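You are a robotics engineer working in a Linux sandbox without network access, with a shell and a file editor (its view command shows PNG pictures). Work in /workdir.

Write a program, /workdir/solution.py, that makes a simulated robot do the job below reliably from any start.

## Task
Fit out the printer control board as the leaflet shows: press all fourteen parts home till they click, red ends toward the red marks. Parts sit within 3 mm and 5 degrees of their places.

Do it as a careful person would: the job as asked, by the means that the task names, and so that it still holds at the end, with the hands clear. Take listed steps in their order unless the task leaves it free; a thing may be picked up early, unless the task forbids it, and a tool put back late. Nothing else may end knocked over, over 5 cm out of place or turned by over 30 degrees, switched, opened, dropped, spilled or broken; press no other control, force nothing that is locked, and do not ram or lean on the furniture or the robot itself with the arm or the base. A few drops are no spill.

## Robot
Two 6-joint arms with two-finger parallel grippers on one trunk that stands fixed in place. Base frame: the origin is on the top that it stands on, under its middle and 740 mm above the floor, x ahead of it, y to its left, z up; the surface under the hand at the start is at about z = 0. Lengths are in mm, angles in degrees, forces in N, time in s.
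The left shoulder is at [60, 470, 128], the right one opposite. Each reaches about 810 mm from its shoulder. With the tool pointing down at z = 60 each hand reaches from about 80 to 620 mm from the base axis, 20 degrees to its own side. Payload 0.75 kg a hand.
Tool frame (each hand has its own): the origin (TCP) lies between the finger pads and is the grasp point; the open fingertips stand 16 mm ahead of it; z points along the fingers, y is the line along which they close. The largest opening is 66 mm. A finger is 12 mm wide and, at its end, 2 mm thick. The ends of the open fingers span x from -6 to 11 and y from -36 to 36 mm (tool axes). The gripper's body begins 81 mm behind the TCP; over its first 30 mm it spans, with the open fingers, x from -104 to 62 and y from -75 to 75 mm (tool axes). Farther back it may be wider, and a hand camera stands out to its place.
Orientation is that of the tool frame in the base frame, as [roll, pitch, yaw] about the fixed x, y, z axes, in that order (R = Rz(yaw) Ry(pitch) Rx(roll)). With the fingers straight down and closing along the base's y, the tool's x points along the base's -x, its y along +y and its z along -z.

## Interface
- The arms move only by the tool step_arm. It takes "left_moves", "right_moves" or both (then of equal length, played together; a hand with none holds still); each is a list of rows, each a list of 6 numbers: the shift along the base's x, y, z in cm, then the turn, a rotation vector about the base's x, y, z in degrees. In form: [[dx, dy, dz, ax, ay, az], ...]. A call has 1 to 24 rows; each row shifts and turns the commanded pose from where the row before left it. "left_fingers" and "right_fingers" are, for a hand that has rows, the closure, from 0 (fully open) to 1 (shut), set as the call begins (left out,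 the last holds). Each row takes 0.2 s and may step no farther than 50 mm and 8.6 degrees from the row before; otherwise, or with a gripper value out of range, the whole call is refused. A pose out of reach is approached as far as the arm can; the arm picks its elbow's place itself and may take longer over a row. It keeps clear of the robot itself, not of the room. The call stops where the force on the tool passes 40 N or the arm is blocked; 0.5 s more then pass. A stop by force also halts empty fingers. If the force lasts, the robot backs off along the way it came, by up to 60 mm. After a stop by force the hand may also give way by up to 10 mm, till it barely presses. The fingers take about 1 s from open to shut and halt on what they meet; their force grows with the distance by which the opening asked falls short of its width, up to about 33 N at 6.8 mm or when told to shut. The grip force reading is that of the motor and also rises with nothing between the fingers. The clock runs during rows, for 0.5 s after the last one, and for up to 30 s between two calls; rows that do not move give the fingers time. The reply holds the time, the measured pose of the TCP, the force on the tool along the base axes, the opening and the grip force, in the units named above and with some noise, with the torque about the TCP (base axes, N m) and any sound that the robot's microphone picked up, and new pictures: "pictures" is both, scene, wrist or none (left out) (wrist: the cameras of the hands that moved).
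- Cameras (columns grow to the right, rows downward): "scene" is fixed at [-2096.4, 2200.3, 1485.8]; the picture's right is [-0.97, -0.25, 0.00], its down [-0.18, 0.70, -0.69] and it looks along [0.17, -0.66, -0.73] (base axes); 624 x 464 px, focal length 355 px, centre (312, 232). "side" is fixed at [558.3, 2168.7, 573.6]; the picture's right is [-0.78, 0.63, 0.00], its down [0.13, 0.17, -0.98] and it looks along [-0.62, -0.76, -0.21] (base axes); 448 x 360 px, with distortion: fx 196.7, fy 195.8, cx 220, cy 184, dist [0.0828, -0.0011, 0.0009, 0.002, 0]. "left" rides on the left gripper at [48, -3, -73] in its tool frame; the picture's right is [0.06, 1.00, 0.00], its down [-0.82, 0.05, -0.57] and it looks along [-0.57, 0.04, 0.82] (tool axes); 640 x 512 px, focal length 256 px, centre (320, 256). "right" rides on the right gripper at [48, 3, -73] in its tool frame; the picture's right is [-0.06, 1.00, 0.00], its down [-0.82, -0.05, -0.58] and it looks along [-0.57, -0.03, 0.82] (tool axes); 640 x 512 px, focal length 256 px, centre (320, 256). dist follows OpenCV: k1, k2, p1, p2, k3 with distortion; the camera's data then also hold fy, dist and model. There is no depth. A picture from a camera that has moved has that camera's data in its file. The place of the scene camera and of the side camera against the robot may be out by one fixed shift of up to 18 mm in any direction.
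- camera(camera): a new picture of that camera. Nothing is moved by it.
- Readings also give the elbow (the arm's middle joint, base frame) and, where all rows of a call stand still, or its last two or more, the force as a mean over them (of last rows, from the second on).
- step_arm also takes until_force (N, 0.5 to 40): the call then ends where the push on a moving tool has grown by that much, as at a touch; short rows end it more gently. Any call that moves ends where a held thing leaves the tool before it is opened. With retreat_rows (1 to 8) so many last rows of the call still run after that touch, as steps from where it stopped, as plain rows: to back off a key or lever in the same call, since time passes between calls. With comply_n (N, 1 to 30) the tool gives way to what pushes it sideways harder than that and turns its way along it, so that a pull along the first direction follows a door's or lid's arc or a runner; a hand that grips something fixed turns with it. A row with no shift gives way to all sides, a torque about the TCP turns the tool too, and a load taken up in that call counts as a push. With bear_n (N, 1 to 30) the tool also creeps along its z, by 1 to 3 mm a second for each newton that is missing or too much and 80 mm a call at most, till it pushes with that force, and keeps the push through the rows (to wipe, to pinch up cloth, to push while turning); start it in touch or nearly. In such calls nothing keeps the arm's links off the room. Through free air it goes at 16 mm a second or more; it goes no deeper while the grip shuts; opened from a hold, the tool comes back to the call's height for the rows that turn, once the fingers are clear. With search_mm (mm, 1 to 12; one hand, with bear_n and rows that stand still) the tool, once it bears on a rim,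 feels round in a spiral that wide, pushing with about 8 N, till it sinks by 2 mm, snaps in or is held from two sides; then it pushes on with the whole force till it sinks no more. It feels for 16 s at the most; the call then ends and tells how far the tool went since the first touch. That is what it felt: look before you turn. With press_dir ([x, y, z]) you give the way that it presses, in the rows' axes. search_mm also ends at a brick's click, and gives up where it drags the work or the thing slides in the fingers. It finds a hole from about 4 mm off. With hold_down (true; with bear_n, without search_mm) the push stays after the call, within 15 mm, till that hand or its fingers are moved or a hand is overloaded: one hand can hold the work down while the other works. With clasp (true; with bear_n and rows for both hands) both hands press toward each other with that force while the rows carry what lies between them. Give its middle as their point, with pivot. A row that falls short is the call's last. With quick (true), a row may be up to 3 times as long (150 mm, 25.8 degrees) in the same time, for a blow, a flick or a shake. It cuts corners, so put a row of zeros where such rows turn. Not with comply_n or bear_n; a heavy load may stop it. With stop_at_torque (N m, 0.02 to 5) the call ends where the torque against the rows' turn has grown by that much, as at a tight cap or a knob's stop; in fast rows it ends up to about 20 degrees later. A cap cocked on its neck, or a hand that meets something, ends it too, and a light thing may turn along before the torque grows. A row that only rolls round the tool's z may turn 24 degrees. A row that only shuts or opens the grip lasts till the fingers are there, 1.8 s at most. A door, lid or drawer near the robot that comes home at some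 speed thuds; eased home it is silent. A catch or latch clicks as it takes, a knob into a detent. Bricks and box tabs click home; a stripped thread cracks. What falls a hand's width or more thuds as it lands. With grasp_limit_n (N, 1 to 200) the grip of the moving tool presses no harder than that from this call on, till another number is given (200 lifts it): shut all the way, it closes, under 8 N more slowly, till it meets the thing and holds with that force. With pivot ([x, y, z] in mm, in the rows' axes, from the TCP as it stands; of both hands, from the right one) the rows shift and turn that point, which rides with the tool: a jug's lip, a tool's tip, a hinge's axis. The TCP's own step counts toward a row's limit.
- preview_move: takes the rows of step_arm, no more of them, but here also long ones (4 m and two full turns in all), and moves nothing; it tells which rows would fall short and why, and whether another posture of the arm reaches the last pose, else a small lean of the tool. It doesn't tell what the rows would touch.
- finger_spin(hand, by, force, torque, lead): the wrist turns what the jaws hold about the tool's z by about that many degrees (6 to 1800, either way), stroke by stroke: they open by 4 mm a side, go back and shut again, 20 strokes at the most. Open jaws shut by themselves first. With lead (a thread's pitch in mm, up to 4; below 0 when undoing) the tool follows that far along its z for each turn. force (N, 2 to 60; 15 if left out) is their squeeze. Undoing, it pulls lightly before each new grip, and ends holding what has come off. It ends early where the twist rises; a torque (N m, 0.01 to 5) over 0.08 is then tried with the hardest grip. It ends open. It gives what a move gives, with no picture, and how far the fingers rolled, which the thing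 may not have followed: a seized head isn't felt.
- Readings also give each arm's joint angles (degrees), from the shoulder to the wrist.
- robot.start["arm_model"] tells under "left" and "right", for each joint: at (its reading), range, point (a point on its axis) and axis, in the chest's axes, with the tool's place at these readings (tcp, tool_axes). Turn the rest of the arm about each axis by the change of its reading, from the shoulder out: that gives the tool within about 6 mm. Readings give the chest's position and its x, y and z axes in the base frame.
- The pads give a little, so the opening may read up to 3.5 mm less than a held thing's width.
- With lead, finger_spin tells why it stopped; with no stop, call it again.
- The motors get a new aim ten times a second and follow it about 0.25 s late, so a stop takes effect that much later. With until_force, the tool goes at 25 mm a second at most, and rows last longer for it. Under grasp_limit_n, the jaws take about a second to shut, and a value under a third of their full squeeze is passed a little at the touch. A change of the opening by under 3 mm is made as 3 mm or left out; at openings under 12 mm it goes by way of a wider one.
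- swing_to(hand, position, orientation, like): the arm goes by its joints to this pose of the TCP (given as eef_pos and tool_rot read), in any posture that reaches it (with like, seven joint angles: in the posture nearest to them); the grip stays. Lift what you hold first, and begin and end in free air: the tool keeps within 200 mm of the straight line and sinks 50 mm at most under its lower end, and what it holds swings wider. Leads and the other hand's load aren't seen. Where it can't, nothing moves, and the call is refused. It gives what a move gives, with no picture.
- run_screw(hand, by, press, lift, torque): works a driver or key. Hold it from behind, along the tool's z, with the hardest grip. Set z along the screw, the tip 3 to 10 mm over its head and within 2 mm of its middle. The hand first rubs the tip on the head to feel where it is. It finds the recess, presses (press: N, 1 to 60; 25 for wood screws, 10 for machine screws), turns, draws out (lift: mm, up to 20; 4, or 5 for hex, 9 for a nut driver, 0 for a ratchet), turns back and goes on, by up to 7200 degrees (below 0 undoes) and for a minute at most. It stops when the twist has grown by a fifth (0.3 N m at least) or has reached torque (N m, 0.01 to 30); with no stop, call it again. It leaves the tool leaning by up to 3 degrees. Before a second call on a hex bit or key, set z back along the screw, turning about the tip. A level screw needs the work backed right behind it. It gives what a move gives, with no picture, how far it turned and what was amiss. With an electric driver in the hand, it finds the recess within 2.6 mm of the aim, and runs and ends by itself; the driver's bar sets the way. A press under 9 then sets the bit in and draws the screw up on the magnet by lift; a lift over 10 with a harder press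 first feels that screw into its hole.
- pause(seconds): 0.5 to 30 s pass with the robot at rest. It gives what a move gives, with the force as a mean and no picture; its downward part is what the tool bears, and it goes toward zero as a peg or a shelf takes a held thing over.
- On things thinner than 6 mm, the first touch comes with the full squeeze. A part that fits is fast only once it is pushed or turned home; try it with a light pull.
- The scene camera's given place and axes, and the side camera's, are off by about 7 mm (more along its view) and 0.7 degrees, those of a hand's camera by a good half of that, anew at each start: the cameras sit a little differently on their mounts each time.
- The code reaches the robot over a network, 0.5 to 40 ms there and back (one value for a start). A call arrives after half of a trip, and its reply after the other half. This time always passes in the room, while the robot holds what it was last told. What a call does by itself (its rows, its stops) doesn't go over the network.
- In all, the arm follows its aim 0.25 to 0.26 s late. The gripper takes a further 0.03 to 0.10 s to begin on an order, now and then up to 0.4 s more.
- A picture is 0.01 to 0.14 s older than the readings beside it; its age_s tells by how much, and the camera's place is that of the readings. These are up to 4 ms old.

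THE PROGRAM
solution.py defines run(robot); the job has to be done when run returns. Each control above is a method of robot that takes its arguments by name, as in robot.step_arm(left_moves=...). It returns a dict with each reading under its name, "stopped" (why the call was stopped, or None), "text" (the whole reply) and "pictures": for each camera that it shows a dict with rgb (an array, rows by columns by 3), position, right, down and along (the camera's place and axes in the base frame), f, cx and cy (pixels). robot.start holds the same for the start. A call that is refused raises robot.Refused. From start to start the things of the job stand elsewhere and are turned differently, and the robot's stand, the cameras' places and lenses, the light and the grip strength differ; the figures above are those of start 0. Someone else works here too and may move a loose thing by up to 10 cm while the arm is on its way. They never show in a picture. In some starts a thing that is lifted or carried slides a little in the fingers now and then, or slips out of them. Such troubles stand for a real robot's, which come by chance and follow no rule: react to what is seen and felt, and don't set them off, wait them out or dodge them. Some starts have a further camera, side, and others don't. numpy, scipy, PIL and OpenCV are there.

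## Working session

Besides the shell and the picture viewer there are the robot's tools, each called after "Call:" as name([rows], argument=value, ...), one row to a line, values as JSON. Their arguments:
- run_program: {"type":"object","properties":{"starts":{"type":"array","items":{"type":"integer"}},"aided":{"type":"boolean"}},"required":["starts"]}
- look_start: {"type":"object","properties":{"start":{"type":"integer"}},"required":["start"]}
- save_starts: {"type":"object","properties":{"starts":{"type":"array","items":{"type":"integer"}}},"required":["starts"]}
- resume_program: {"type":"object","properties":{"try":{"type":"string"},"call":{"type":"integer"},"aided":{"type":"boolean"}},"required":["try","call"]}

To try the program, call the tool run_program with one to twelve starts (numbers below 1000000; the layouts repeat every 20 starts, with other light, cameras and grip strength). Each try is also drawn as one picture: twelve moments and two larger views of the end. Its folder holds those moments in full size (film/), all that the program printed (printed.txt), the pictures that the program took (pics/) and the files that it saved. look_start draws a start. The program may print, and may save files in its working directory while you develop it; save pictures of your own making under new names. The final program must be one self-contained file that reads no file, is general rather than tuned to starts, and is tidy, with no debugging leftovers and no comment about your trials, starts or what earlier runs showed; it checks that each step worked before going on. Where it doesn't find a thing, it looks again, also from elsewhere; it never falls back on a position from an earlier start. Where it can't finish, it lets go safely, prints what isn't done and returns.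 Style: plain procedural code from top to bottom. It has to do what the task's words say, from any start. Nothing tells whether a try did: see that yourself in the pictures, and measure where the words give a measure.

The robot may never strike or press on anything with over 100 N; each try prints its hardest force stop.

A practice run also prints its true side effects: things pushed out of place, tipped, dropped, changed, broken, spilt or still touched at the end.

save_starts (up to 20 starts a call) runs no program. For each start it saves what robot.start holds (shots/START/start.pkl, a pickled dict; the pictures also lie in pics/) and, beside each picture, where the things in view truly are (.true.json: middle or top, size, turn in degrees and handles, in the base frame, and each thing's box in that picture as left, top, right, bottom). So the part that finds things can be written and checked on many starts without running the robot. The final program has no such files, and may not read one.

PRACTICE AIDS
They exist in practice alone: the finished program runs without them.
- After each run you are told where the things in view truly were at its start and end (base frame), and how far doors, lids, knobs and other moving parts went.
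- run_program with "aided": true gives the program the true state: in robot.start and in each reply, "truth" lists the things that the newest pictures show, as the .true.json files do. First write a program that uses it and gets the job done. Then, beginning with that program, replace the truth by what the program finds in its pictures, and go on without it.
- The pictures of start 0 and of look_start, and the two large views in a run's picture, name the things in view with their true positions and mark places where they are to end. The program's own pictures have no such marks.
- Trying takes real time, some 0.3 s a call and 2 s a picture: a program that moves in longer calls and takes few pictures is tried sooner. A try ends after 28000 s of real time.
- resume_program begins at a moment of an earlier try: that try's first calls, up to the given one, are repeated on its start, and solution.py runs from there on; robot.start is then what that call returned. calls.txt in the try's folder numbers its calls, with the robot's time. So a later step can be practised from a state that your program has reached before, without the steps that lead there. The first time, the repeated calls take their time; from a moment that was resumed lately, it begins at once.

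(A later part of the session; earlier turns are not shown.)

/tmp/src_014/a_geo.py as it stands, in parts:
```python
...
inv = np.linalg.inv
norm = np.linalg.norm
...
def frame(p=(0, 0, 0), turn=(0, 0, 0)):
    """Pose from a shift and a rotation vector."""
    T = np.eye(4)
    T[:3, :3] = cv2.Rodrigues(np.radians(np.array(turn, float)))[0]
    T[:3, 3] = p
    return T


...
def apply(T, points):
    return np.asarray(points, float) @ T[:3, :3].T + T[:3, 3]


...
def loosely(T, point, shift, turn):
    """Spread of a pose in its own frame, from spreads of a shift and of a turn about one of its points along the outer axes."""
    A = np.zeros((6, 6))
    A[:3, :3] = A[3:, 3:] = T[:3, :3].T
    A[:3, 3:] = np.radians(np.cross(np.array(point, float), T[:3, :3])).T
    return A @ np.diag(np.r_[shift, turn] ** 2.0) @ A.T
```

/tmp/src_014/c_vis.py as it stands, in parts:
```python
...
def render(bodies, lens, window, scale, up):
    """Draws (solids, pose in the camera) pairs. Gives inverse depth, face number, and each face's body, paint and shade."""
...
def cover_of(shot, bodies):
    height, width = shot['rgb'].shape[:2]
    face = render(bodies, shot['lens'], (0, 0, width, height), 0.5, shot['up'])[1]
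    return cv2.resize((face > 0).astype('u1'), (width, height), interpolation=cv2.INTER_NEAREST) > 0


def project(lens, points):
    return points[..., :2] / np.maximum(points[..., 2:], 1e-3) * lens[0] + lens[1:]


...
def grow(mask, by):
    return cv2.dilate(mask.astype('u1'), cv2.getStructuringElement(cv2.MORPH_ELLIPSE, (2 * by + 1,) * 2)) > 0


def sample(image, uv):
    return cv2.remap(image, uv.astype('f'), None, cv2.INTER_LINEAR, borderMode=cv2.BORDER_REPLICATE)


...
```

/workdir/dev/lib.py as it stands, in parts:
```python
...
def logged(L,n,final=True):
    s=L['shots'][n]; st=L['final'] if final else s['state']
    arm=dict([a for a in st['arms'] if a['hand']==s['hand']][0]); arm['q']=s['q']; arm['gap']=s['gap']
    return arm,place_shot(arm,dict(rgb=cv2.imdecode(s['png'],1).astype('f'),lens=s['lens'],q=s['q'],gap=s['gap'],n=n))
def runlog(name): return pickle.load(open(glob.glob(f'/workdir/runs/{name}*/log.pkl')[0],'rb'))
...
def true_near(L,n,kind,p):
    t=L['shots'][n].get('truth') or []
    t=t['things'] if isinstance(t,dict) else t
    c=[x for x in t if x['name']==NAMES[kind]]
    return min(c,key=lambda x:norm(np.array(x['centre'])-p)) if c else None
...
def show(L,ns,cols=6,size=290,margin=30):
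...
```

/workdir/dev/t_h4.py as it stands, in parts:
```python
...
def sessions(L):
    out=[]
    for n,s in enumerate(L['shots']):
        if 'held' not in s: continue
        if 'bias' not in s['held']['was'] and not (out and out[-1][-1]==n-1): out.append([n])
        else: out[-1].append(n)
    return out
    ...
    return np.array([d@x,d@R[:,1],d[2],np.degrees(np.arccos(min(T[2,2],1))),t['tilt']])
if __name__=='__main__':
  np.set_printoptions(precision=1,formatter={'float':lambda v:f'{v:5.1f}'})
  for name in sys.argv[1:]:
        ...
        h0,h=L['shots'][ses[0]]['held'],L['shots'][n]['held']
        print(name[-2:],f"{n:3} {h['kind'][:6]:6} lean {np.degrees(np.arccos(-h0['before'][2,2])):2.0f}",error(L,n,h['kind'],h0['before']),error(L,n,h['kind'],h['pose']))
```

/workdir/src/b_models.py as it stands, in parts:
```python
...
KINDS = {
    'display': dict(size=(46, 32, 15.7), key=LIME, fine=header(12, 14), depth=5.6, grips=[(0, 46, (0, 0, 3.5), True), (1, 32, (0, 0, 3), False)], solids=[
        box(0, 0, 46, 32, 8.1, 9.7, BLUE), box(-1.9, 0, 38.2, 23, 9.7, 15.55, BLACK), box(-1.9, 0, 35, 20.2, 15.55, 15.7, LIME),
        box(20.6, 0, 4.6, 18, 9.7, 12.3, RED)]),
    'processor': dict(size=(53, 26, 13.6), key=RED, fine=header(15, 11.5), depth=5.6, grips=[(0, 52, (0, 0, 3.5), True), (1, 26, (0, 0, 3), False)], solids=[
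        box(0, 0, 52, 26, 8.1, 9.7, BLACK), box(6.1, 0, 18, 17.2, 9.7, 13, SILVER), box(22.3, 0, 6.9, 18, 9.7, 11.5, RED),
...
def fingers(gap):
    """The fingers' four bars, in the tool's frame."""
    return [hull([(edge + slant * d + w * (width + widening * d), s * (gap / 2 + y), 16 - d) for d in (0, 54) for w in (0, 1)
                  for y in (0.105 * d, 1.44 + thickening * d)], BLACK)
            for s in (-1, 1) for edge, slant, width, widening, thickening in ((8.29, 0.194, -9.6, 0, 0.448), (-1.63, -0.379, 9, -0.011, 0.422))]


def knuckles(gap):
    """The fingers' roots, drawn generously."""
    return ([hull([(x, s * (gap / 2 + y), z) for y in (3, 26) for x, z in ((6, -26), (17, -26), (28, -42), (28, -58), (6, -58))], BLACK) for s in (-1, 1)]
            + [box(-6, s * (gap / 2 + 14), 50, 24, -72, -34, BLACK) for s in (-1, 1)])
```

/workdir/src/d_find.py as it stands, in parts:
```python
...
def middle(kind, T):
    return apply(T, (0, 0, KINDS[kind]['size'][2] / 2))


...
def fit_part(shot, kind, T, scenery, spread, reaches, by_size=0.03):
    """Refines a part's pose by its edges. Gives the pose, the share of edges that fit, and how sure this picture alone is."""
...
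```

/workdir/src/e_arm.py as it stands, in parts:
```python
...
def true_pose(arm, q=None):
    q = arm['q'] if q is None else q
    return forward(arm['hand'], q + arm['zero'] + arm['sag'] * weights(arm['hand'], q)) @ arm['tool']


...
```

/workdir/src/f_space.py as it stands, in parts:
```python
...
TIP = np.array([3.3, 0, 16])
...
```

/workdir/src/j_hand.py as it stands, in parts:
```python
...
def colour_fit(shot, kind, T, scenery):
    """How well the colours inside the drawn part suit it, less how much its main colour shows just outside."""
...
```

View /tmp/a.png

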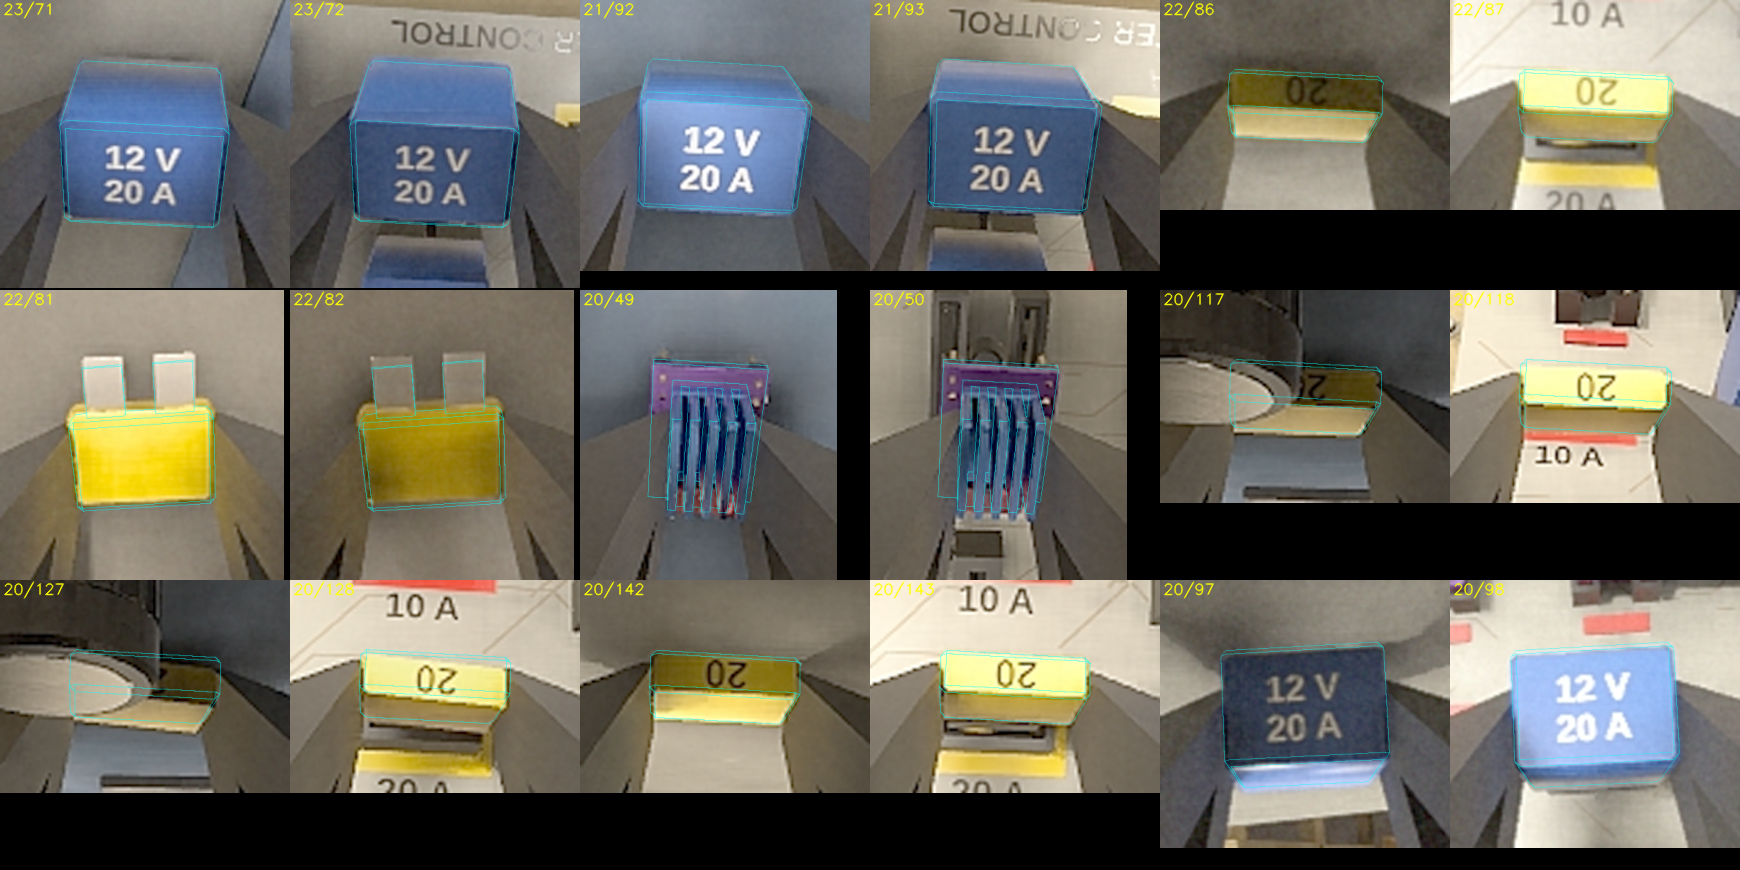

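```bash
cd /workdir; cat > dev/t_h7.py <<'EOF'
from lib import *
from t_h4 import sessions

def edge_field(shot):
    """The picture's edges as vectors at twice their angle, each scaled by the strongest edge close to it."""
    tone = cv2.GaussianBlur(np.log(shot['rgb'] + 20), (0, 0), 0.9)
    gx, gy = cv2.Sobel(tone, -1, 1, 0) / 8, cv2.Sobel(tone, -1, 0, 1) / 8
    strength = np.sqrt((gx * gx + gy * gy).sum(2)) + 1e-6
    field = np.dstack([(gx * gx - gy * gy).sum(2), 2 * (gx * gy).sum(2)])
    return field / (strength * (cv2.dilate(strength, np.ones((5, 5))) + 0.06))[..., None]

def marks_on(arm, kind, pose, shot):
    """Edges that a picture shows on a held part: their places in the part's frame and their vectors."""
    C = inv(arm['mount']) @ pose
    height, width = shot['hidden'].shape
    near = cv2.dilate(render([(KINDS[kind]['solids'], C)], shot['lens'], (0, 0, width, height), 1, shot['up'])[0], np.ones((5, 5)))
    own = render([(KINDS[kind]['solids'], C)], shot['lens'], (0, 0, width, height), 1, shot['up'])[0]
    near = np.where(own > 0, own, near)
    front = render([(fingers(shot['gap'] + 0.8), inv(arm['mount']))], shot['lens'], (0, 0, width, height), 1, shot['up'])[0]
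    field = edge_field(shot)
    v, u = np.nonzero((near > cv2.dilate(front, np.ones((5, 5)))) & (norm(field, axis=2) > 0.3))
    v, u = v[::len(u) // 500 + 1], u[::len(u) // 500 + 1]
    rays = np.c_[(np.c_[u, v] + 0.5 - shot['lens'][1:]) / shot['lens'][0], np.ones(len(u))]
    return apply(inv(C), rays / near[v, u][:, None]), field[v, u]

def slide_scores(arm, pose, marks, shot, turns, shifts):
    points, vectors = marks
    field = edge_field(shot); C = inv(arm['mount'])
    scores = []
    for turn in turns:
        at = apply(C @ frame(TIP, (0, turn, 0)) @ frame(-TIP) @ pose, points)
        seen = sample(field, project(shot['lens'], at + (shifts @ C[:3, :3].T)[:, None]) - 0.5)
        scores.append(np.einsum('spc,pc->s', seen, vectors))
    return np.array(scores) / (vectors ** 2).sum()

TURNS = np.r_[-40:-10:3, -10:11, 13:41:3]
SHIFTS = np.array([a * np.array([0.89, 0, 0.45]) + b * np.array([-0.45, 0, 0.89]) for a in np.arange(-33, 34) * 0.3 for b in np.arange(-8, 9) * 1.0])
def report(arm, pose, marks, shot):
    S = slide_scores(arm, pose, marks, shot, TURNS, SHIFTS)
    i, j = np.unravel_index(S.argmax(), S.shape); flat = S[TURNS == 0][0]; still = flat[norm(SHIFTS, axis=1) < 0.35].max()
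    return f"n{len(marks[0]):3} still {still:.2f} flat {flat.max():.2f} {SHIFTS[flat.argmax()][[0, 2]]} free {S.max():.2f} {SHIFTS[j][[0, 2]]} {TURNS[i]:3}", S.max() - still
if __name__ == '__main__':
  np.set_printoptions(precision=1,formatter={'float':lambda v:f'{v:5.1f}'})
  for name in sys.argv[1:]:
    L=runlog(name); quiet=[]
    for ses in sessions(L):
        h=L['shots'][ses[0]]['held']; arm,s=logged(L,ses[0],False); pose=h['before']
        marks=marks_on(arm,h['kind'],pose,s)
        for n in ses[1:]:
            t=time.time(); text,gain=report(arm,pose,marks,logged(L,n,False)[1])
            if gain>0.03: print(name[-2:],f"{n:3} {h['kind'][:6]:6}",text,f'{time.time()-t:.1f}s')
            else: quiet.append(text.split()[text.split().index('still')+1])
    print('quiet',*quiet)
EOF
./py dev/t_h7.py 015_start20 015_start21 015_start22 015_start23
```

```text
20 128 yellow n324 still 0.38 flat 0.38 [  0.0   0.0] free 0.44 [-10.0   3.9]  37 0.6s
20 129 yellow n324 still 0.18 flat 0.28 [  0.9   1.6] free 0.45 [  1.7   2.0]  19 0.6s
20 130 yellow n324 still 0.14 flat 0.21 [  7.3  -5.2] free 0.32 [-10.3   3.7]  37 0.7s
20 131 yellow n324 still 0.24 flat 0.30 [  1.2   1.7] free 0.47 [  2.6   0.2]  22 0.6s
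20 132 yellow n324 still 0.19 flat 0.25 [  2.2   5.6] free 0.34 [  4.7   4.6]  25 0.6s
20 133 yellow n324 still 0.18 flat 0.21 [  4.4  11.2] free 0.33 [ -0.2   7.7]  25 0.7s
20 144 yellow n385 still 0.49 flat 0.49 [  0.3   0.1] free 0.72 [  1.5   3.0]  22 0.8s
20 145 yellow n385 still 0.18 flat 0.41 [  3.1  -2.9] free 0.57 [  5.1  -0.8]  25 0.7s
20 146 yellow n385 still 0.18 flat 0.39 [  4.5   1.1] free 0.55 [ -6.7  -0.0]  16 0.8s
20 147 yellow n385 still 0.21 flat 0.40 [  4.9  11.4] free 0.58 [ -9.5   4.2]  16 0.8s
20 148 yellow n385 still 0.30 flat 0.38 [  1.8   7.6] free 0.60 [ -4.1   6.8] -40 0.7s
20 159 red fu n478 still 0.30 flat 0.31 [  3.2  -5.1] free 0.35 [ -0.1  -4.5]  25 0.8s
20 164 red fu n386 still 0.76 flat 0.76 [  0.0   0.0] free 0.85 [  1.2   1.7]  19 0.7s
20 182 termin n439 still 0.19 flat 0.75 [ -0.2   4.4] free 0.75 [ -0.2   4.4]   0 0.7s
quiet 0.68 0.77 0.77 0.75 0.70 0.68 0.79 0.78 0.66 0.75 0.65 0.73 0.72 0.88 0.76 0.48 0.57 0.43 0.73 0.69 0.86 0.61 0.82
21  51 driver n406 still 0.54 flat 0.71 [  0.6   1.4] free 0.71 [  0.6   1.4]   1 0.7s
21 105 yellow n396 still 0.73 flat 0.73 [  0.0   0.0] free 0.76 [  1.4   1.8]  22 0.7s
21 139 termin n413 still 0.51 flat 0.68 [ -0.8   2.9] free 0.68 [ -1.5   3.7]  -2 0.8s
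quiet 0.68 0.62 0.74 0.73 0.74 0.84 0.82 0.80 0.75 0.68 0.44 0.77 0.73 0.76 0.67 0.91
22  70 relay  n471 still 0.70 flat 0.78 [ -0.4   2.0] free 0.80 [ -1.2   1.6]  -4 0.9s
22  87 yellow n447 still 0.67 flat 0.67 [ -0.3  -0.1] free 0.78 [  0.3   4.6]  22 0.7s
22  98 red fu n334 still 0.62 flat 0.64 [ -3.4   6.1] free 0.69 [ -1.3   3.8]  16 0.5s
22  99 red fu n334 still 0.64 flat 0.66 [ -7.9   5.0] free 0.72 [ -0.4   2.0]  13 0.5s
quiet 0.87 0.78 0.68 0.72 0.79 0.67 0.66 0.61 0.65 0.81 0.65 0.66 0.71 0.73 0.63 0.62 0.57 0.81 0.88
23  83 yellow n385 still 0.72 flat 0.72 [  0.0   0.0] free 0.79 [ -0.6   5.3]  19 0.7s
quiet 0.81 0.88 0.77 0.74 0.81 0.72 0.89 0.74 0.85 0.64 0.74 0.72 0.82 0.80 0.89
```

```bash
cd /workdir; python3 - <<'EOF'
s=open('dev/t_h7.py').read()
s=s.replace(""" & (norm(field, axis=2) > 0.3))
    v, u = v[::len(u) // 500 + 1], u[::len(u) // 500 + 1]""",""")
    keep = np.random.default_rng(0).permutation(len(u))[:1200]
    v, u = v[keep], u[keep]""").replace("np.nonzero((near > cv2.dilate(front, np.ones((5, 5))))","np.nonzero((near > cv2.dilate(front, np.ones((5, 5))))")
s=s.replace("""        scores.append(np.einsum('spc,pc->s', seen, vectors))
    return np.array(scores) / (vectors ** 2).sum()""","""        seen = seen.reshape(len(shifts), -1)
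        scores.append(seen @ vectors.ravel() / np.sqrt(np.einsum('sk,sk->s', seen, seen) + 1))
    return np.array(scores) / norm(vectors)""")
s=s.replace("if gain>0.03","if gain>0.015")
open('dev/t_h7.py','w').write(s)
EOF
./py dev/t_h7.py 015_start20 015_start21 015_start22 015_start23
```

```text
20  32 displa n1200 still 0.66 flat 0.67 [ -0.5   0.9] free 0.69 [ -0.3  -0.1]  -1 2.3s
20 128 yellow n1200 still 0.40 flat 0.41 [ -0.5   0.9] free 0.43 [ -0.5   0.9]  -2 2.2s
20 129 yellow n1200 still 0.17 flat 0.35 [  8.0   4.0] free 0.38 [ -2.1   0.1] -40 2.2s
20 130 yellow n1200 still 0.15 flat 0.20 [  7.6  -5.1] free 0.32 [ -2.3  -0.1] -40 2.2s
20 131 yellow n1200 still 0.21 flat 0.32 [  1.8  -0.2] free 0.37 [  6.3   2.1]  40 2.1s
20 132 yellow n1200 still 0.22 flat 0.27 [  2.2   5.6] free 0.35 [ -2.1  -1.1] -40 2.1s
20 133 yellow n1200 still 0.21 flat 0.24 [  3.5   9.6] free 0.37 [ -8.8  -1.1]  34 2.0s
20 138 yellow n1200 still 0.50 flat 0.51 [ -0.2   1.0] free 0.52 [ -0.5   0.9]  -2 2.0s
20 144 yellow n1200 still 0.57 flat 0.57 [ -0.2   1.0] free 0.70 [ -0.4  -2.5] -22 2.1s
20 145 yellow n1200 still 0.19 flat 0.43 [  2.1  -0.1] free 0.57 [  0.6  -5.3] -40 2.1s
20 146 yellow n1200 still 0.20 flat 0.42 [  3.8   3.1] free 0.57 [  0.0  -3.3] -40 2.2s
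20 147 yellow n1200 still 0.24 flat 0.40 [  4.9  11.4] free 0.51 [ -9.5   4.2]  16 2.1s
20 148 yellow n1200 still 0.34 flat 0.48 [ -5.2   6.3] free 0.63 [ -4.1   6.8] -40 2.3s
20 159 red fu n1200 still 0.36 flat 0.38 [  1.6  -2.5] free 0.40 [ -0.1  -4.5]  25 2.2s
20 164 red fu n1200 still 0.79 flat 0.81 [ -1.1   2.8] free 0.83 [  0.9   1.6]  16 2.1s
20 176 termin n1200 still 0.68 flat 0.70 [  0.5  -0.9] free 0.70 [  0.4   1.3]   5 2.1s
20 182 termin n1200 still 0.19 flat 0.78 [ -0.2   4.4] free 0.78 [ -0.2   4.4]   0 2.3s
quiet 0.77 0.75 0.74 0.72 0.71 0.77 0.79 0.61 0.72 0.63 0.69 0.69 0.81 0.67 0.52 0.58 0.79 0.75 0.83 0.81
21  45 driver n1200 still 0.74 flat 0.74 [ -0.5   0.9] free 0.76 [  0.0   0.0]  -3 2.0s
21  51 driver n1200 still 0.56 flat 0.72 [  0.2   2.3] free 0.72 [  0.2   2.3]   0 2.1s
21  57 driver n1200 still 0.74 flat 0.75 [ -0.5   0.9] free 0.75 [ -0.5   0.9]   0 2.0s
21  94 relay  n1200 still 0.77 flat 0.77 [  0.0   0.0] free 0.80 [  0.3   0.1]   2 1.9s
21 116 red fu n1200 still 0.78 flat 0.78 [  0.5  -0.9] free 0.81 [  0.4   1.3]  10 1.9s
21 128 termin n1200 still 0.71 flat 0.71 [  0.0   0.0] free 0.73 [  0.0   0.0]   1 2.0s
21 139 termin n1200 still 0.58 flat 0.72 [ -0.4   2.0] free 0.73 [ -1.1   2.8]  -2 1.9s
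quiet 0.67 0.62 0.71 0.77 0.78 0.82 0.66 0.78 0.54 0.70 0.75 0.90
22  43 driver n1200 still 0.68 flat 0.70 [ -0.5   0.9] free 0.70 [ -0.5   0.9]  -1 2.0s
22  61 driver n1200 still 0.65 flat 0.67 [ -0.5   0.9] free 0.68 [ -0.5   0.9]  -1 2.0s
22  70 relay  n1200 still 0.68 flat 0.81 [ -0.8   2.9] free 0.81 [ -1.1   2.8]  -1 2.0s
22  87 yellow n1200 still 0.73 flat 0.74 [  0.2  -1.0] free 0.78 [  0.4   1.3]  10 2.0s
22  93 red fu n1200 still 0.65 flat 0.65 [ -0.5   0.9] free 0.67 [ -0.5   0.9]  -2 2.1s
22  98 red fu n1200 still 0.69 flat 0.71 [ -2.1   3.4] free 0.72 [ -1.8   3.6]   5 2.1s
22  99 red fu n1200 still 0.71 flat 0.72 [ -1.2   1.6] free 0.73 [ -0.5   0.9]   3 2.1s
22 104 red fu n1200 still 0.74 flat 0.76 [ -0.9   1.8] free 0.79 [  0.5  -0.9]   3 2.1s
22 116 termin n1200 still 0.60 flat 0.60 [ -0.5   0.9] free 0.61 [ -0.7   0.8]  -1 2.0s
quiet 0.83 0.72 0.72 0.75 0.65 0.63 0.66 0.76 0.71 0.72 0.60 0.56 0.78 0.87
23  42 driver n1200 still 0.71 flat 0.72 [ -0.5   0.9] free 0.72 [ -0.5   0.9]   2 2.2s
23  48 driver n1200 still 0.75 flat 0.78 [ -0.9   1.8] free 0.78 [ -0.9   1.8]   0 2.2s
quiet 0.76 0.76 0.77 0.73 0.84 0.73 0.82 0.78 0.68 0.77 0.64 0.77 0.82 0.85
```

```bash
cd /workdir; cat > dev/t_h8.py <<'EOF'
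from lib import *
from t_h4 import sessions, error
np.set_printoptions(precision=1,formatter={'float':lambda v:f'{v:4.1f}'})
rng=np.random.default_rng(0)
def absolute(arm,kind,pose,shot):
    tool=true_pose(arm,shot['q']); scenery=[(fingers(shot['gap']+0.8),inv(arm['mount']))]
    bare=dict(shot,hidden=grow(cover_of(shot,[(knuckles(shot['gap']),inv(arm['mount']))]),3))
    if kind=='relay': bare['rgb']=cv2.morphologyEx(shot['rgb'],cv2.MORPH_OPEN,np.ones((5,5)))
    T,edges,doubt=fit_part(bare,kind,tool@pose,scenery,loosely(pose,apply(inv(pose),TIP),(1,.4,1),(.6,.3,.6)),(4,3,2))
    return inv(tool)@T,edges,colour_fit(bare,kind,T,scenery)
for name in sys.argv[1:]:
    L=runlog(name)
    for ses in sessions(L):
        h=L['shots'][ses[0]]['held']; out=f"{name[-2:]} {ses[0]:3} {h['kind'][:6]:6}"
        for n in ses[:2]:
            arm,s=logged(L,n,False); P,e,c=absolute(arm,h['kind'],h['before'],s); d=middle(h['kind'],P)-middle(h['kind'],h['before'])
            out+=f" | e{e:.2f} c{c:5.2f} {d[[0,2]]}"
        arm,s=logged(L,ses[0],False); out+=' | off'
        for sx in (-3.5,3.5):
            G=frame((sx,0,0))@h['before']; P,e,c=absolute(arm,h['kind'],G,s); d=middle(h['kind'],P)-middle(h['kind'],G); out+=f" e{e:.2f} {d[0]:4.1f}"
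        print(out)
EOF
./py dev/t_h8.py 015_start20 015_start21 015_start22 015_start23 | sort -k3,3 -s
```

```text
20  31 displa | e0.42 c 0.49 [ 0.5 -0.9] | e0.74 c 0.55 [ 0.6 -1.4] | off e0.29 -0.1 e0.18  0.3
21  29 displa | e0.43 c 0.57 [-1.1 -0.5] | e0.42 c 0.53 [-0.5  0.5] | off e0.41  2.0 e0.19 -0.1
22  30 displa | e0.68 c 0.53 [ 0.2 -0.5] | e0.68 c 0.53 [ 0.1 -0.4] | off e0.27  0.4 e0.17 -0.4
23  29 displa | e0.70 c 0.75 [ 0.5 -0.9] | e0.68 c 0.56 [ 0.5 -0.8] | off e0.24  1.7 e0.32 -0.8
20  43 driver | e0.74 c 0.48 [ 0.2 -0.9] | e0.59 c 0.18 [ 0.0 -0.5] | off e0.53  0.8 e0.35 -0.2
20  49 driver | e0.62 c 0.32 [ 0.2 -0.8] | e0.59 c 0.21 [-0.3 -0.7] | off e0.38  0.2 e0.43 -0.3
20  63 driver | e0.58 c 0.27 [ 0.7 -0.9] | e0.58 c 0.21 [ 0.3 -0.5] | off e0.33 -0.3 e0.30  0.0
20  72 driver | e0.70 c 0.13 [-0.7  0.8] | e0.63 c 0.18 [-0.6  0.7] | off e0.61 -0.4 e0.37 -0.0
21  44 driver | e0.67 c 0.46 [-0.1 -1.5] | e0.66 c 0.31 [-0.5 -1.2] | off e0.55  0.5 e0.47 -0.5
21  50 driver | e0.55 c 0.12 [-0.7 -1.4] | e0.74 c 0.28 [ 0.0 -0.0] | off e0.46  0.9 e0.22 -0.5
21  56 driver | e0.64 c 0.32 [ 0.1 -0.9] | e0.67 c 0.22 [-0.2 -0.7] | off e0.31 -0.1 e0.25  0.2
21  75 driver | e0.64 c 0.34 [ 0.2 -1.0] | e0.82 c 0.40 [-0.0 -0.6] | off e0.33  0.1 e0.16  0.0
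21  80 driver | e0.55 c 0.38 [-0.2 -0.4] | e0.74 c 0.26 [-0.5 -0.0] | off e0.29 -0.7 e0.28 -0.3
22  42 driver | e0.80 c 0.51 [ 0.4 -1.2] | e0.73 c 0.23 [ 0.1 -0.9] | off e0.55  0.6 e0.42 -0.4
22  48 driver | e0.79 c 0.39 [ 0.5 -0.4] | e0.66 c 0.30 [ 0.3 -0.6] | off e0.54  0.2 e0.54  0.2
22  54 driver | e0.58 c 0.29 [ 0.1 -1.0] | e0.74 c 0.28 [-0.4 -0.7] | off e0.24 -1.1 e0.21  0.7
22  60 driver | e0.75 c 0.52 [ 0.1 -1.6] | e0.62 c 0.25 [ 0.0 -0.9] | off e0.60  0.3 e0.52 -0.2
23  41 driver | e0.50 c 0.28 [ 0.5 -0.0] | e0.68 c 0.18 [ 0.6  0.0] | off e0.26 -0.2 e0.31 -0.3
23  47 driver | e0.61 c 0.31 [-0.2 -1.4] | e0.68 c 0.20 [-0.5 -1.4] | off e0.48  1.8 e0.19  0.2
23  53 driver | e0.61 c 0.21 [ 0.1 -1.0] | e0.66 c 0.20 [-0.1 -0.9] | off e0.37  0.5 e0.17  0.6
23  59 driver | e0.54 c 0.34 [-0.4 -1.1] | e0.70 c 0.30 [-0.6 -1.2] | off e0.45  1.4 e0.13  0.4
20 169 knob   | e0.58 c 0.77 [ 0.4 -1.1] | e0.63 c 0.54 [ 0.3 -0.9] | off e0.21  1.3 e0.17 -0.9
21 121 knob   | e0.65 c 0.51 [-0.0 -0.0] | e0.71 c 0.57 [-0.0  0.0] | off e0.19  1.3 e0.19 -1.2
22 109 knob   | e0.72 c 0.80 [ 0.1  0.0] | e0.70 c 0.61 [-0.1  0.6] | off e0.23  1.3 e0.17 -0.7
23 105 knob   | e0.66 c 0.29 [ 0.0 -0.2] | e0.58 c 0.51 [-0.1  0.3] | off e0.16  1.2 e0.19 -1.0
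20  37 proces | e0.69 c 0.76 [ 0.2 -1.1] | e0.64 c 0.76 [ 0.1 -1.0] | off e0.23 -0.7 e0.23 -0.2
21  36 proces | e0.56 c 0.72 [-0.3 -1.9] | e0.61 c 0.67 [-0.6 -1.6] | off e0.30  1.8 e0.13 -0.2
22  36 proces | e0.66 c 0.61 [-0.2 -0.7] | e0.56 c 0.71 [-0.1 -0.8] | off e0.30  1.2 e0.17  0.1
23  35 proces | e0.50 c 0.74 [ 0.5 -1.3] | e0.57 c 0.71 [ 0.7 -1.5] | off e0.19 -0.8 e0.25 -0.6
20 158 red fu | e0.53 c 0.58 [ 0.4  0.6] | e0.53 c 0.55 [ 1.8 -0.5] | off e0.28 -1.0 e0.48 -0.7
20 163 red fu | e0.53 c 0.26 [-0.2 -0.1] | e0.68 c 0.37 [ 0.1  0.4] | off e0.38 -1.1 e0.29  0.2
21 110 red fu | e0.58 c 0.36 [-0.2 -0.3] | e0.73 c 0.69 [ 0.2 -0.9] | off e0.32  0.3 e0.20 -0.7
21 115 red fu | e0.77 c 0.24 [-0.0  0.1] | e0.52 c 0.38 [ 0.1  0.5] | off e0.39 -1.1 e0.27  0.5
22  92 red fu | e0.65 c 0.61 [ 0.1 -0.6] | e0.75 c 0.64 [ 0.2 -0.7] | off e0.20 -0.6 e0.40 -0.9
22  97 red fu | e0.41 c 0.16 [-0.9 -0.3] | e0.43 c 0.53 [-0.7  0.2] | off e0.37  0.7 e0.33 -0.7
22 103 red fu | e0.77 c 0.23 [ 0.1 -0.1] | e0.77 c 0.38 [ 0.2  0.6] | off e0.45 -1.1 e0.29  0.2
23  88 red fu | e0.75 c 0.58 [ 0.2  0.3] | e0.71 c 0.60 [ 0.4  0.0] | off e0.20 -0.0 e0.29 -0.8
23  93 red fu | e0.55 c 0.24 [-0.6 -0.2] | e0.64 c 0.40 [-0.6 -0.0] | off e0.25  0.1 e0.23 -0.9
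20  92 relay  | e0.42 c 0.23 [ 0.1 -0.5] | e0.64 c 0.43 [ 0.0 -0.4] | off e0.13 -0.0 e0.21 -0.9
20  97 relay  | e0.74 c 0.10 [-0.5 -0.8] | e0.66 c 0.61 [-0.7  0.7] | off e0.77  2.7 e0.30  0.2
20 106 relay  | e0.44 c 0.61 [ 0.7 -0.2] | e0.54 c 0.40 [ 0.6  0.1] | off e0.27  0.1 e0.25 -0.9
21  86 relay  | e0.37 c 0.63 [ 0.2 -0.3] | e0.52 c 0.40 [ 0.5 -0.5] | off e0.32  1.1 e0.25  0.2
21  92 relay  | e0.45 c 0.74 [ 0.0 -0.8] | e0.63 c 0.38 [ 0.1 -0.6] | off e0.47  2.2 e0.34 -1.5
22  69 relay  | e0.80 c 0.63 [-0.2 -0.1] | e0.67 c 0.66 [ 0.2  0.4] | off e0.47  0.8 e0.43 -0.7
22  75 relay  | e0.49 c 0.79 [ 0.7 -1.1] | e0.72 c 0.55 [ 0.8 -1.0] | off e0.29  1.1 e0.28  0.6
23  65 relay  | e0.60 c 0.53 [ 0.4 -0.9] | e0.58 c 0.51 [ 0.4 -0.8] | off e0.19  0.6 e0.23 -1.0
23  71 relay  | e0.25 c 0.63 [ 0.9 -0.2] | e0.75 c 0.45 [ 1.0 -0.5] | off e0.22  1.2 e0.21 -0.4
20 175 termin | e0.61 c 0.11 [-0.1 -0.4] | e0.70 c 0.30 [-0.1 -0.2] | off e0.18 -1.8 e0.34 -0.1
20 181 termin | e0.62 c 0.45 [ 0.2 -0.1] | e0.53 c 0.33 [ 1.1  2.0] | off e0.27 -0.6 e0.19 -0.8
20 187 termin | e0.69 c 0.63 [ 0.0 -0.2] | e0.57 c 0.27 [ 0.2 -0.3] | off e0.21  0.1 e0.36  0.4
21 127 termin | e0.58 c 0.28 [-0.4  0.6] | e0.56 c 0.31 [-0.4  0.6] | off e0.27  0.3 e0.23 -0.8
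21 132 termin | e0.66 c 0.08 [-0.3 -0.1] | e0.70 c 0.31 [-0.2 -0.2] | off e0.11 -0.4 e0.26 -0.9
21 138 termin | e0.67 c 0.43 [-0.2 -0.6] | e0.62 c 0.43 [-0.0  0.7] | off e0.33 -1.4 e0.42  0.2
21 144 termin | e0.69 c 0.48 [-0.1 -0.2] | e0.67 c 0.53 [-0.2  0.0] | off e0.22  1.3 e0.28  0.2
22 115 termin | e0.57 c 0.24 [-0.2  0.5] | e0.63 c 0.51 [-0.3  0.7] | off e0.22  0.1 e0.22 -0.4
22 124 termin | e0.58 c 0.38 [-0.1 -0.2] | e0.62 c 0.37 [-0.1  0.0] | off e0.29 -1.0 e0.18 -0.7
22 130 termin | e0.62 c 0.31 [ 0.0 -0.2] | e0.62 c 0.40 [ 0.2 -0.3] | off e0.15 -0.2 e0.29  0.5
23 111 termin | e0.50 c 0.47 [ 0.0 -1.1] | e0.66 c 0.46 [-0.0 -0.7] | off e0.15 -0.9 e0.21  1.1
23 117 termin | e0.68 c 0.43 [-0.4 -0.1] | e0.71 c 0.56 [-0.6  0.4] | off e0.24 -0.9 e0.34  0.1
23 123 termin | e0.62 c 0.57 [ 0.2 -0.2] | e0.70 c 0.50 [ 0.2 -0.2] | off e0.14  0.1 e0.18 -0.4
20 112 yellow | e0.80 c 0.19 [ 0.2 -0.6] | e0.65 c 0.09 [ 0.3 -0.7] | off e0.40  1.6 e0.36 -0.8
20 117 yellow | e0.32 c 0.03 [-0.7  0.0] | e0.56 c 0.33 [-0.3  0.2] | off e0.38 -0.6 e0.20  0.3
20 123 yellow | e0.29 c 0.03 [-1.1 -0.5] | off e0.26  1.0 e0.25 -0.7
20 127 yellow | e0.31 c 0.03 [-0.9 -0.2] | e0.31 c 0.36 [-0.8 -0.1] | off e0.29 -0.8 e0.14 -0.4
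20 137 yellow | e0.74 c 0.20 [ 0.9 -0.6] | e0.77 c 0.29 [ 0.8 -0.3] | off e0.19  1.3 e0.30 -0.8
20 142 yellow | e0.42 c 0.30 [-0.5  0.0] | e0.55 c 0.46 [ 0.2  0.1] | off e0.28 -0.1 e0.04 -0.6
20 152 yellow | e0.49 c 0.29 [-0.5 -0.0] | e0.46 c 0.37 [ 0.0  0.2] | off e0.28 -0.1 e0.44  0.6
21  99 yellow | e0.78 c 0.67 [-1.0 -0.6] | e0.60 c 0.23 [-0.9 -0.3] | off e0.39 -0.3 e0.19 -0.5
21 104 yellow | e0.70 c 0.08 [-0.4 -0.0] | e0.51 c 0.30 [ 0.1  0.1] | off e0.35 -0.1 e0.43  0.6
22  81 yellow | e0.79 c 0.43 [ 1.3 -0.2] | e0.52 c 0.10 [ 1.4 -0.5] | off e0.25  0.7 e0.45 -1.8
22  86 yellow | e0.64 c 0.12 [-0.2  0.3] | e0.59 c 0.47 [ 0.4  0.2] | off e0.53 -0.8 e0.31  0.9
23  77 yellow | e0.72 c 0.33 [ 0.2 -0.8] | e0.64 c 0.42 [ 0.0 -0.4] | off e0.31  1.4 e0.20 -0.4
23  82 yellow | e0.50 c 0.23 [-0.2  0.1] | e0.72 c 0.32 [ 0.4  0.1] | off e0.43 -1.1 e0.16 -1.3
```

```bash
cd /workdir; ./py - <<'EOF'
from lib import *
for name,calls in (('015_start22',(150,159,165,318,327,335,336,337)),('015_start21',(255,264,237))):
    L=runlog(name)
    for c in calls:
        p=L['plays'][c-1]; q=L['plays'][c-2]; h='left' if 'left_moves' in p['args'] else 'right'; r=p['reply']
        print(c,round(r['time']-q['reply']['time'],1),q['reply'][h+'_eef_pos'],r[h+'_eef_pos'],r[h+'_ft_force'],r[h+'_finger_gap'],(r['stopped'] or '')[:260])
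L=runlog('015_start20')
print(open('runs/015_start20/trace.txt').read().split('==== 5')[1].split('==== 7')[0])
EOF
```

```text
150 7.9 [372.2, 4.4, 60.3] [375.0, 1.4, 51.5] [-1.1, 0.9, 0.2] 8.9 stopped in row 2 (left hand): it sank and bears again, or is held from two sides; the commanded pose is now the measured one
159 3.8 [373.3, 4.8, 60.6] [376.2, 0.1, 52.0] [-3.2, 3.8, -0.5] 8.9 stopped in row 2 (left hand): it sank and bears again, or is held from two sides; the commanded pose is now the measured one
165 5.1 [373.0, 5.5, 58.0] [372.1, 5.7, 53.8] [-5.5, 7.6, -2.6] 8.9 stopped in row 2 (left hand): it sank and bears again, or is held from two sides; the commanded pose is now the measured one
318 8.7 [375.2, -38.0, 57.1] [376.1, -38.4, 55.6] [1.1, -2.0, 1.1] 15.8 stopped in row 2 (left hand): the force on the tool passed its limit at 40 N (the readings are from after the stop); the commanded pose is now the measured one
327 8.0 [374.5, -38.4, 57.2] [375.4, -37.2, 50.1] [-2.1, 6.2, 0.8] 15.8 stopped in row 2 (left hand): it sank and bears again, or is held from two sides; the commanded pose is now the measured one
335 2.2 [382.9, -38.7, 67.7] [384.4, -40.4, 66.3] [0.4, -0.2, 32.3] 0.0 
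336 1.1 [384.4, -40.4, 66.3] [383.9, -40.1, 66.5] [-10.5, 16.9, 12.4] 0.0 
337 1.2 [383.9, -40.1, 66.5] [383.4, -39.4, 66.7] [-9.9, 14.1, 1.1] 0.0 
255 16.7 [311.0, 93.8, 60.2] [311.1, 93.5, 60.1] [-6.0, 9.5, 10.8] 20.8 
264 3.0 [311.9, 93.0, 59.6] [312.8, 93.3, 52.8] [1.9, -1.7, 2.2] 20.8 stopped in row 2 (left hand): it sank and bears again, or is held from two sides; the commanded pose is now the measured one
237 9.2 [340.4, 91.6, 60.3] [341.8, 93.2, 51.9] [2.0, -3.4, 3.2] 20.8 stopped in row 2 (left hand): it sank and bears again, or is held from two sides; the commanded pose is now the measured one
 driver
[221/88] ==== 6 relay
[223/90] examine left relay L [440.8 111.9   8.3] t12.7 -> relay L [439.6 111.8   9.1] t12.6
[223/90] pick left w 22 gap 37 tilt 0 cost 5.9 [135.  120.    6.9] tip [ 0.  0. 16.]
[227/92]   held True 0.67 [-0.  -0.1  0.6]  tip [-0.  -0.3 15.6] gap 20.9
[229/93]   held True 0.77 [-0.   0.   0.2]  tip [ 0.  -0.3 15.6] gap 20.9
[238/95] examine right relay L [135.  120.    6.9] t20.0 -> relay L [134.1 117.1   5.4] t12.5
[238/95] pick right w 22 gap 37 tilt 50 cost 3.0 home tip [-0.  0. 16.]
[242/97]   held True 0.81 [0.1 0.1 3.4]  tip [-0.  -1.9 15.9] gap 20.9
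[244/98]   held True 0.91 [0.2 0.3 0.2]  tip [-0.  -1.6 16. ] gap 20.9
[252/98]   press False [-0.2 -0.2  7.8 -0.5  0.1 -0.1] [ 7.3  6.2 -0.5 -2.9 -1.8  0.5] 20.9
[253/99]   held True 1.01 [-0.1  0.1  0.1]  tip [-0.  -1.6 16.1] gap 20.9
[259/99]   press False [ 0.2  0.2  7.2  0.1 -0.3 -0.1] [-5.1 -2.4 -0.6 -2.8 -1.5  0.9] 20.9
[260/100]   held True 1.11 [-0.   0.1  0.1]  tip [-0.  -1.5 16.2] gap 20.9
[261/101]   held True 1.21 [-0.1  0.  -0.2]  tip [-0.  -1.6 16.3] gap 20.9
[265/101]   press True [-0.7  0.2  7.1  0.1  0.2  0.1] [-0.  -2.4 -0.6 -2.3 -0.1 -0.1] 20.9
[267/102]   height 1.3
[267/102] 
```

```bash
cd /workdir; ./py - <<'EOF'
from lib import *
t=open('runs/015_start20/trace.txt').read()
print(t.split('==== 3')[1].split('==== 4')[0][:2600])
L=runlog('015_start20')
for p in L['plays']:
    if 112<p['call']<150 :
        h='left' if 'left_moves' in p['args'] else 'right'; r=p['reply']
        if 128<p['call']<147: print(p['call'],round(r['time'],1),{k:(len(v) if 'moves' in k else v) for k,v in p['args'].items() if k!='pictures'},r[h+'_eef_pos'],r[h+'_ft_force'],r[h+'_finger_gap'])
EOF
```

```text
 driver
[95/47] examine left driver [239.3 253.3  11.3] t10.3 -> driver [241.4 254.   11. ] t11.0
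[95/47] pick left w 10.1 gap 25.1 tilt 0 cost 0.4 home tip [-1.  0. 14.]
[101/49]   held True 0.97 [-0.1 -0.2  0.8]  tip [-0.4 -0.  13.7] gap 9.0
[103/50]   held True 0.84 [-0.6  0.2  9. ] SLID tip [-1.  -0.  13.8] gap 8.8
[107/50]   press False [ 0.   0.4  3.7  0.2 -0.  -0.1] [-0.2 -0.  -0.7  1.5  0.3 -0.1] 8.8
[108/51]   held True 0.70 [-0.1 -0.   0. ]  tip [-1.1 -0.1 13.7] gap 8.8
[116/51]   press False [-0.3 -0.1  4.  -0.2  0.1  0.1] [ 0.1  0.5 -1.   2.4  1.6  0.8] 8.8
[117/52]   held True 0.71 [ 0.3  0.1 -0.1]  tip [-0.9 -0.1 13.9] gap 8.8
[119/53]   height 2.0
[125/53]   press False [375.   80.2  48. ] [378.   78.1  46.2] 9.0
[129/54]   height None
[129/54]   LOSS driver [374.2  81.2  22.3] t20.0
[131/56] examine left driver [374.2  81.2  22.3] t20.0 -> None
[137/58] examine right driver [462.6 -55.7  11.4] t9.9 -> driver [463.  -53.6  10.2] t9.2
[137/58] pick right w 12.7 gap 27.7 tilt 24 cost 1.5 home tip [-1.7  0.  16. ]
[143/59]  NOPICK [28.0, 19.6, 27.6, 27.6]
[148/61] examine left driver [234.6 128.7  11.3] t9.7 -> driver [234.7 129.3  11. ] t11.9
[148/61] pick left w 10.1 gap 25.1 tilt 0 cost 0.1 home tip [-1.  0. 14.]
[151/63]   held True 0.88 [ 0.3 -0.2 -0.8]  tip [-1.   0.  12.2] gap 8.8
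[152/64]   held True 0.77 [-0.1  0.   0. ]  tip [-1.   0.1 12.2] gap 8.8
[160/64]   press True [-1.6  0.1  4.   0.1  0.3 -0.1] [-0.8  0.4 -2.   1.7  1.1 -0.2] 8.8
[162/65]   height -0.2
[162/65] 
129 488.3 {'left_moves': 11, 'left_fingers': 0.3939393939393939} [378.2, 83.6, 78.2] [0.3, 0.0, -6.5] 39.9
130 491.7 {'left_moves': 12, 'left_fingers': 0.0} [380.9, 81.7, 96.8] [2.6, -4.2, 4.8] 65.9
131 495.9 {'left_moves': 18, 'left_fingers': 0.0} [352.7, 50.2, 70.5] [2.6, -4.9, 4.9] 65.9
132 502.2 {'left_moves': 24} [286.3, 344.4, 251.7] [7.9, -5.3, 6.6] 65.9
133 504.5 {'left_moves': 9} [212.1, 394.6, 239.1] [5.4, -3.2, 6.2] 65.9
134 510.1 {'right_moves': 24, 'right_fingers': 0.0} [469.2, -109.8, 129.5] [-11.6, -7.6, -1.3] 65.9
135 512.2 {'right_moves': 8, 'right_fingers': 0.0} [481.5, -87.2, 74.8] [2.1, 0.1, 4.3] 65.9
136 517.6 {'right_moves': 24, 'right_fingers': 0.0} [457.9, -45.8, 80.6] [1.7, 2.2, 4.6] 65.9
137 518.5 {'right_moves': 2, 'right_fingers': 0.0} [457.6, -45.8, 79.6] [1.7, 0.9, 3.9] 65.9
138 525.3 {'right_moves': 24, 'right_fingers': 0.5803030303030303} [471.5, -53.4, 54.5] [2.0, 1.9, 5.1] 28.0
139 526.3 {'right_moves': 2} [470.2, -53.8, 53.2] [-5.2, -3.0, 1.4] 28.0
140 528.1 {'right_moves': 6} [470.4, -52.9, 36.2] [1.6, 0.7, 4.5] 28.0
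141 529.2 {'right_moves': 2, 'right_fingers': 1.0} [470.4, -52.7, 34.7] [5.5, 2.9, 8.6] 19.6
142 530.3 {'right_moves': 2, 'right_fingers': 0.5803030303030303} [469.9, -52.7, 34.3] [-1.3, -3.4, 1.9] 27.6
143 532.5 {'right_moves': 8} [469.6, -52.0, 62.2] [1.1, 0.4, -6.8] 27.6
144 538.0 {'right_moves': 24} [264.7, -354.4, 240.6] [7.2, 4.3, 3.2] 27.6
145 539.5 {'right_moves': 5} [222.2, -391.1, 235.3] [6.5, 3.7, 2.9] 27.6
146 544.8 {'left_moves': 24, 'left_fingers': 0.0} [273.2, 130.1, 79.7] [2.1, -2.7, 4.5] 65.9
```

```bash
cd /workdir; ./py - <<'EOF'
from lib import *
L=runlog('015_start20')
for p in L['plays']:
    h='left' if 'left_moves' in p['args'] else 'right'; r=p['reply']
    if 116<p['call']<130: print(p['call'],round(r['time'],1),{k:(len(v) if 'moves' in k else v) for k,v in p['args'].items() if k!='pictures'},r[h+'_eef_pos'],r[h+'_tool_rot'],r[h+'_ft_force'],r[h+'_finger_gap'])
for n in (52,53,54,55): print(n,true_near(L,n,'driver',np.array([379,84,34])))
show(L,[52,53,54,55,56],5,340)
EOF
```

```text
117 466.3 {'left_moves': 2} [378.5, 86.9, 55.2] [174.7, 11.1, 1.0] [-16.3, 14.6, 14.7] 8.8
118 467.4 {'left_moves': 2, 'left_fingers': 0.7560606060606061} [379.9, 85.6, 53.2] [174.5, 11.0, 1.2] [-9.1, 6.6, 12.5] 16.2
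119 469.6 {'left_moves': 8} [380.4, 88.6, 55.1] [173.6, 10.3, 2.1] [-6.5, 6.7, -4.5] 15.8
120 475.1 {'left_moves': 24, 'left_fingers': 1.0} [384.5, 91.5, 75.1] [-176.0, 1.0, 122.5] [2.7, -2.8, 4.9] 9.0
121 475.9 {'left_moves': 1, 'left_fingers': 1.0} [384.5, 91.5, 74.3] [-176.0, 0.9, 122.5] [3.3, -2.7, 3.9] 9.0
122 477.2 {'left_moves': 4} [379.6, 84.1, 69.3] [-176.5, 0.1, 121.6] [-10.3, 11.1, -2.0] 9.0
123 478.1 {'left_moves': 2} [378.9, 83.9, 71.3] [-176.6, 0.0, 121.4] [-1.1, 2.4, -7.2] 9.0
124 480.1 {'left_moves': 7} [379.5, 82.3, 66.6] [-176.7, 0.2, 121.3] [3.8, -5.2, 11.9] 8.8
125 482.2 {'left_moves': 8, 'bear_n': 28, 'press_dir': [0, 0, -1]} [382.3, 80.9, 64.9] [-177.1, 2.3, 121.3] [3.2, 0.3, 30.6] 9.0
126 483.3 {'left_moves': 3} [382.5, 80.8, 65.0] [-177.1, 2.1, 121.5] [-6.0, 6.5, 8.5] 9.0
127 484.5 {'left_moves': 3} [377.4, 83.1, 66.5] [-176.6, 0.1, 121.3] [-9.0, 9.7, -1.8] 9.0
128 485.6 {'left_moves': 3} [376.4, 84.5, 73.0] [-176.4, -0.9, 121.2] [-7.8, 9.2, -3.4] 9.0
129 488.3 {'left_moves': 11, 'left_fingers': 0.3939393939393939} [378.2, 83.6, 78.2] [-176.8, 0.2, 121.2] [0.3, 0.0, -6.5] 39.9
52 {'name': 'stepper driver', 'centre': [380.0, 85.0, 35.0], 'size': [16.0, 21.0, 23.0], 'yaw': -89.0, 'tilt': 7, 'foot_top_z': [22.0, 47.0]}
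53 {'name': 'stepper driver', 'centre': [379.0, 85.0, 35.0], 'size': [16.0, 21.0, 23.0], 'yaw': -89.0, 'tilt': 0, 'foot_top_z': [23.0, 46.0]}
54 {'name': 'stepper driver', 'centre': [382.0, 66.0, 31.0], 'size': [16.0, 21.0, 23.0], 'yaw': 21.0, 'tilt': 180, 'foot_top_z': [20.0, 43.0]}
55 {'name': 'stepper driver', 'centre': [382.0, 66.0, 31.0], 'size': [16.0, 21.0, 23.0], 'yaw': 21.0, 'tilt': 180, 'foot_top_z': [20.0, 43.0]}
52 driver mine [375.4  82.   31.9] tilt 3 true-mine [4.6 3.  3.1] tilt 7 yaw -89.0
53 socket driver 1.9844380284870553 {'name': 'stepper driver', 'centre': [379.0, 85.0, 35.0], 'size': [16.0, 21.0, 23.0], 'yaw': -89.0, 'tilt': 0, 'foot_top_z': [23.0, 46.0]}
54 socket driver None {'name': 'stepper driver', 'centre': [382.0, 66.0, 31.0], 'size': [16.0, 21.0, 23.0], 'yaw': 21.0, 'tilt': 180, 'foot_top_z': [20.0, 43.0]}
```

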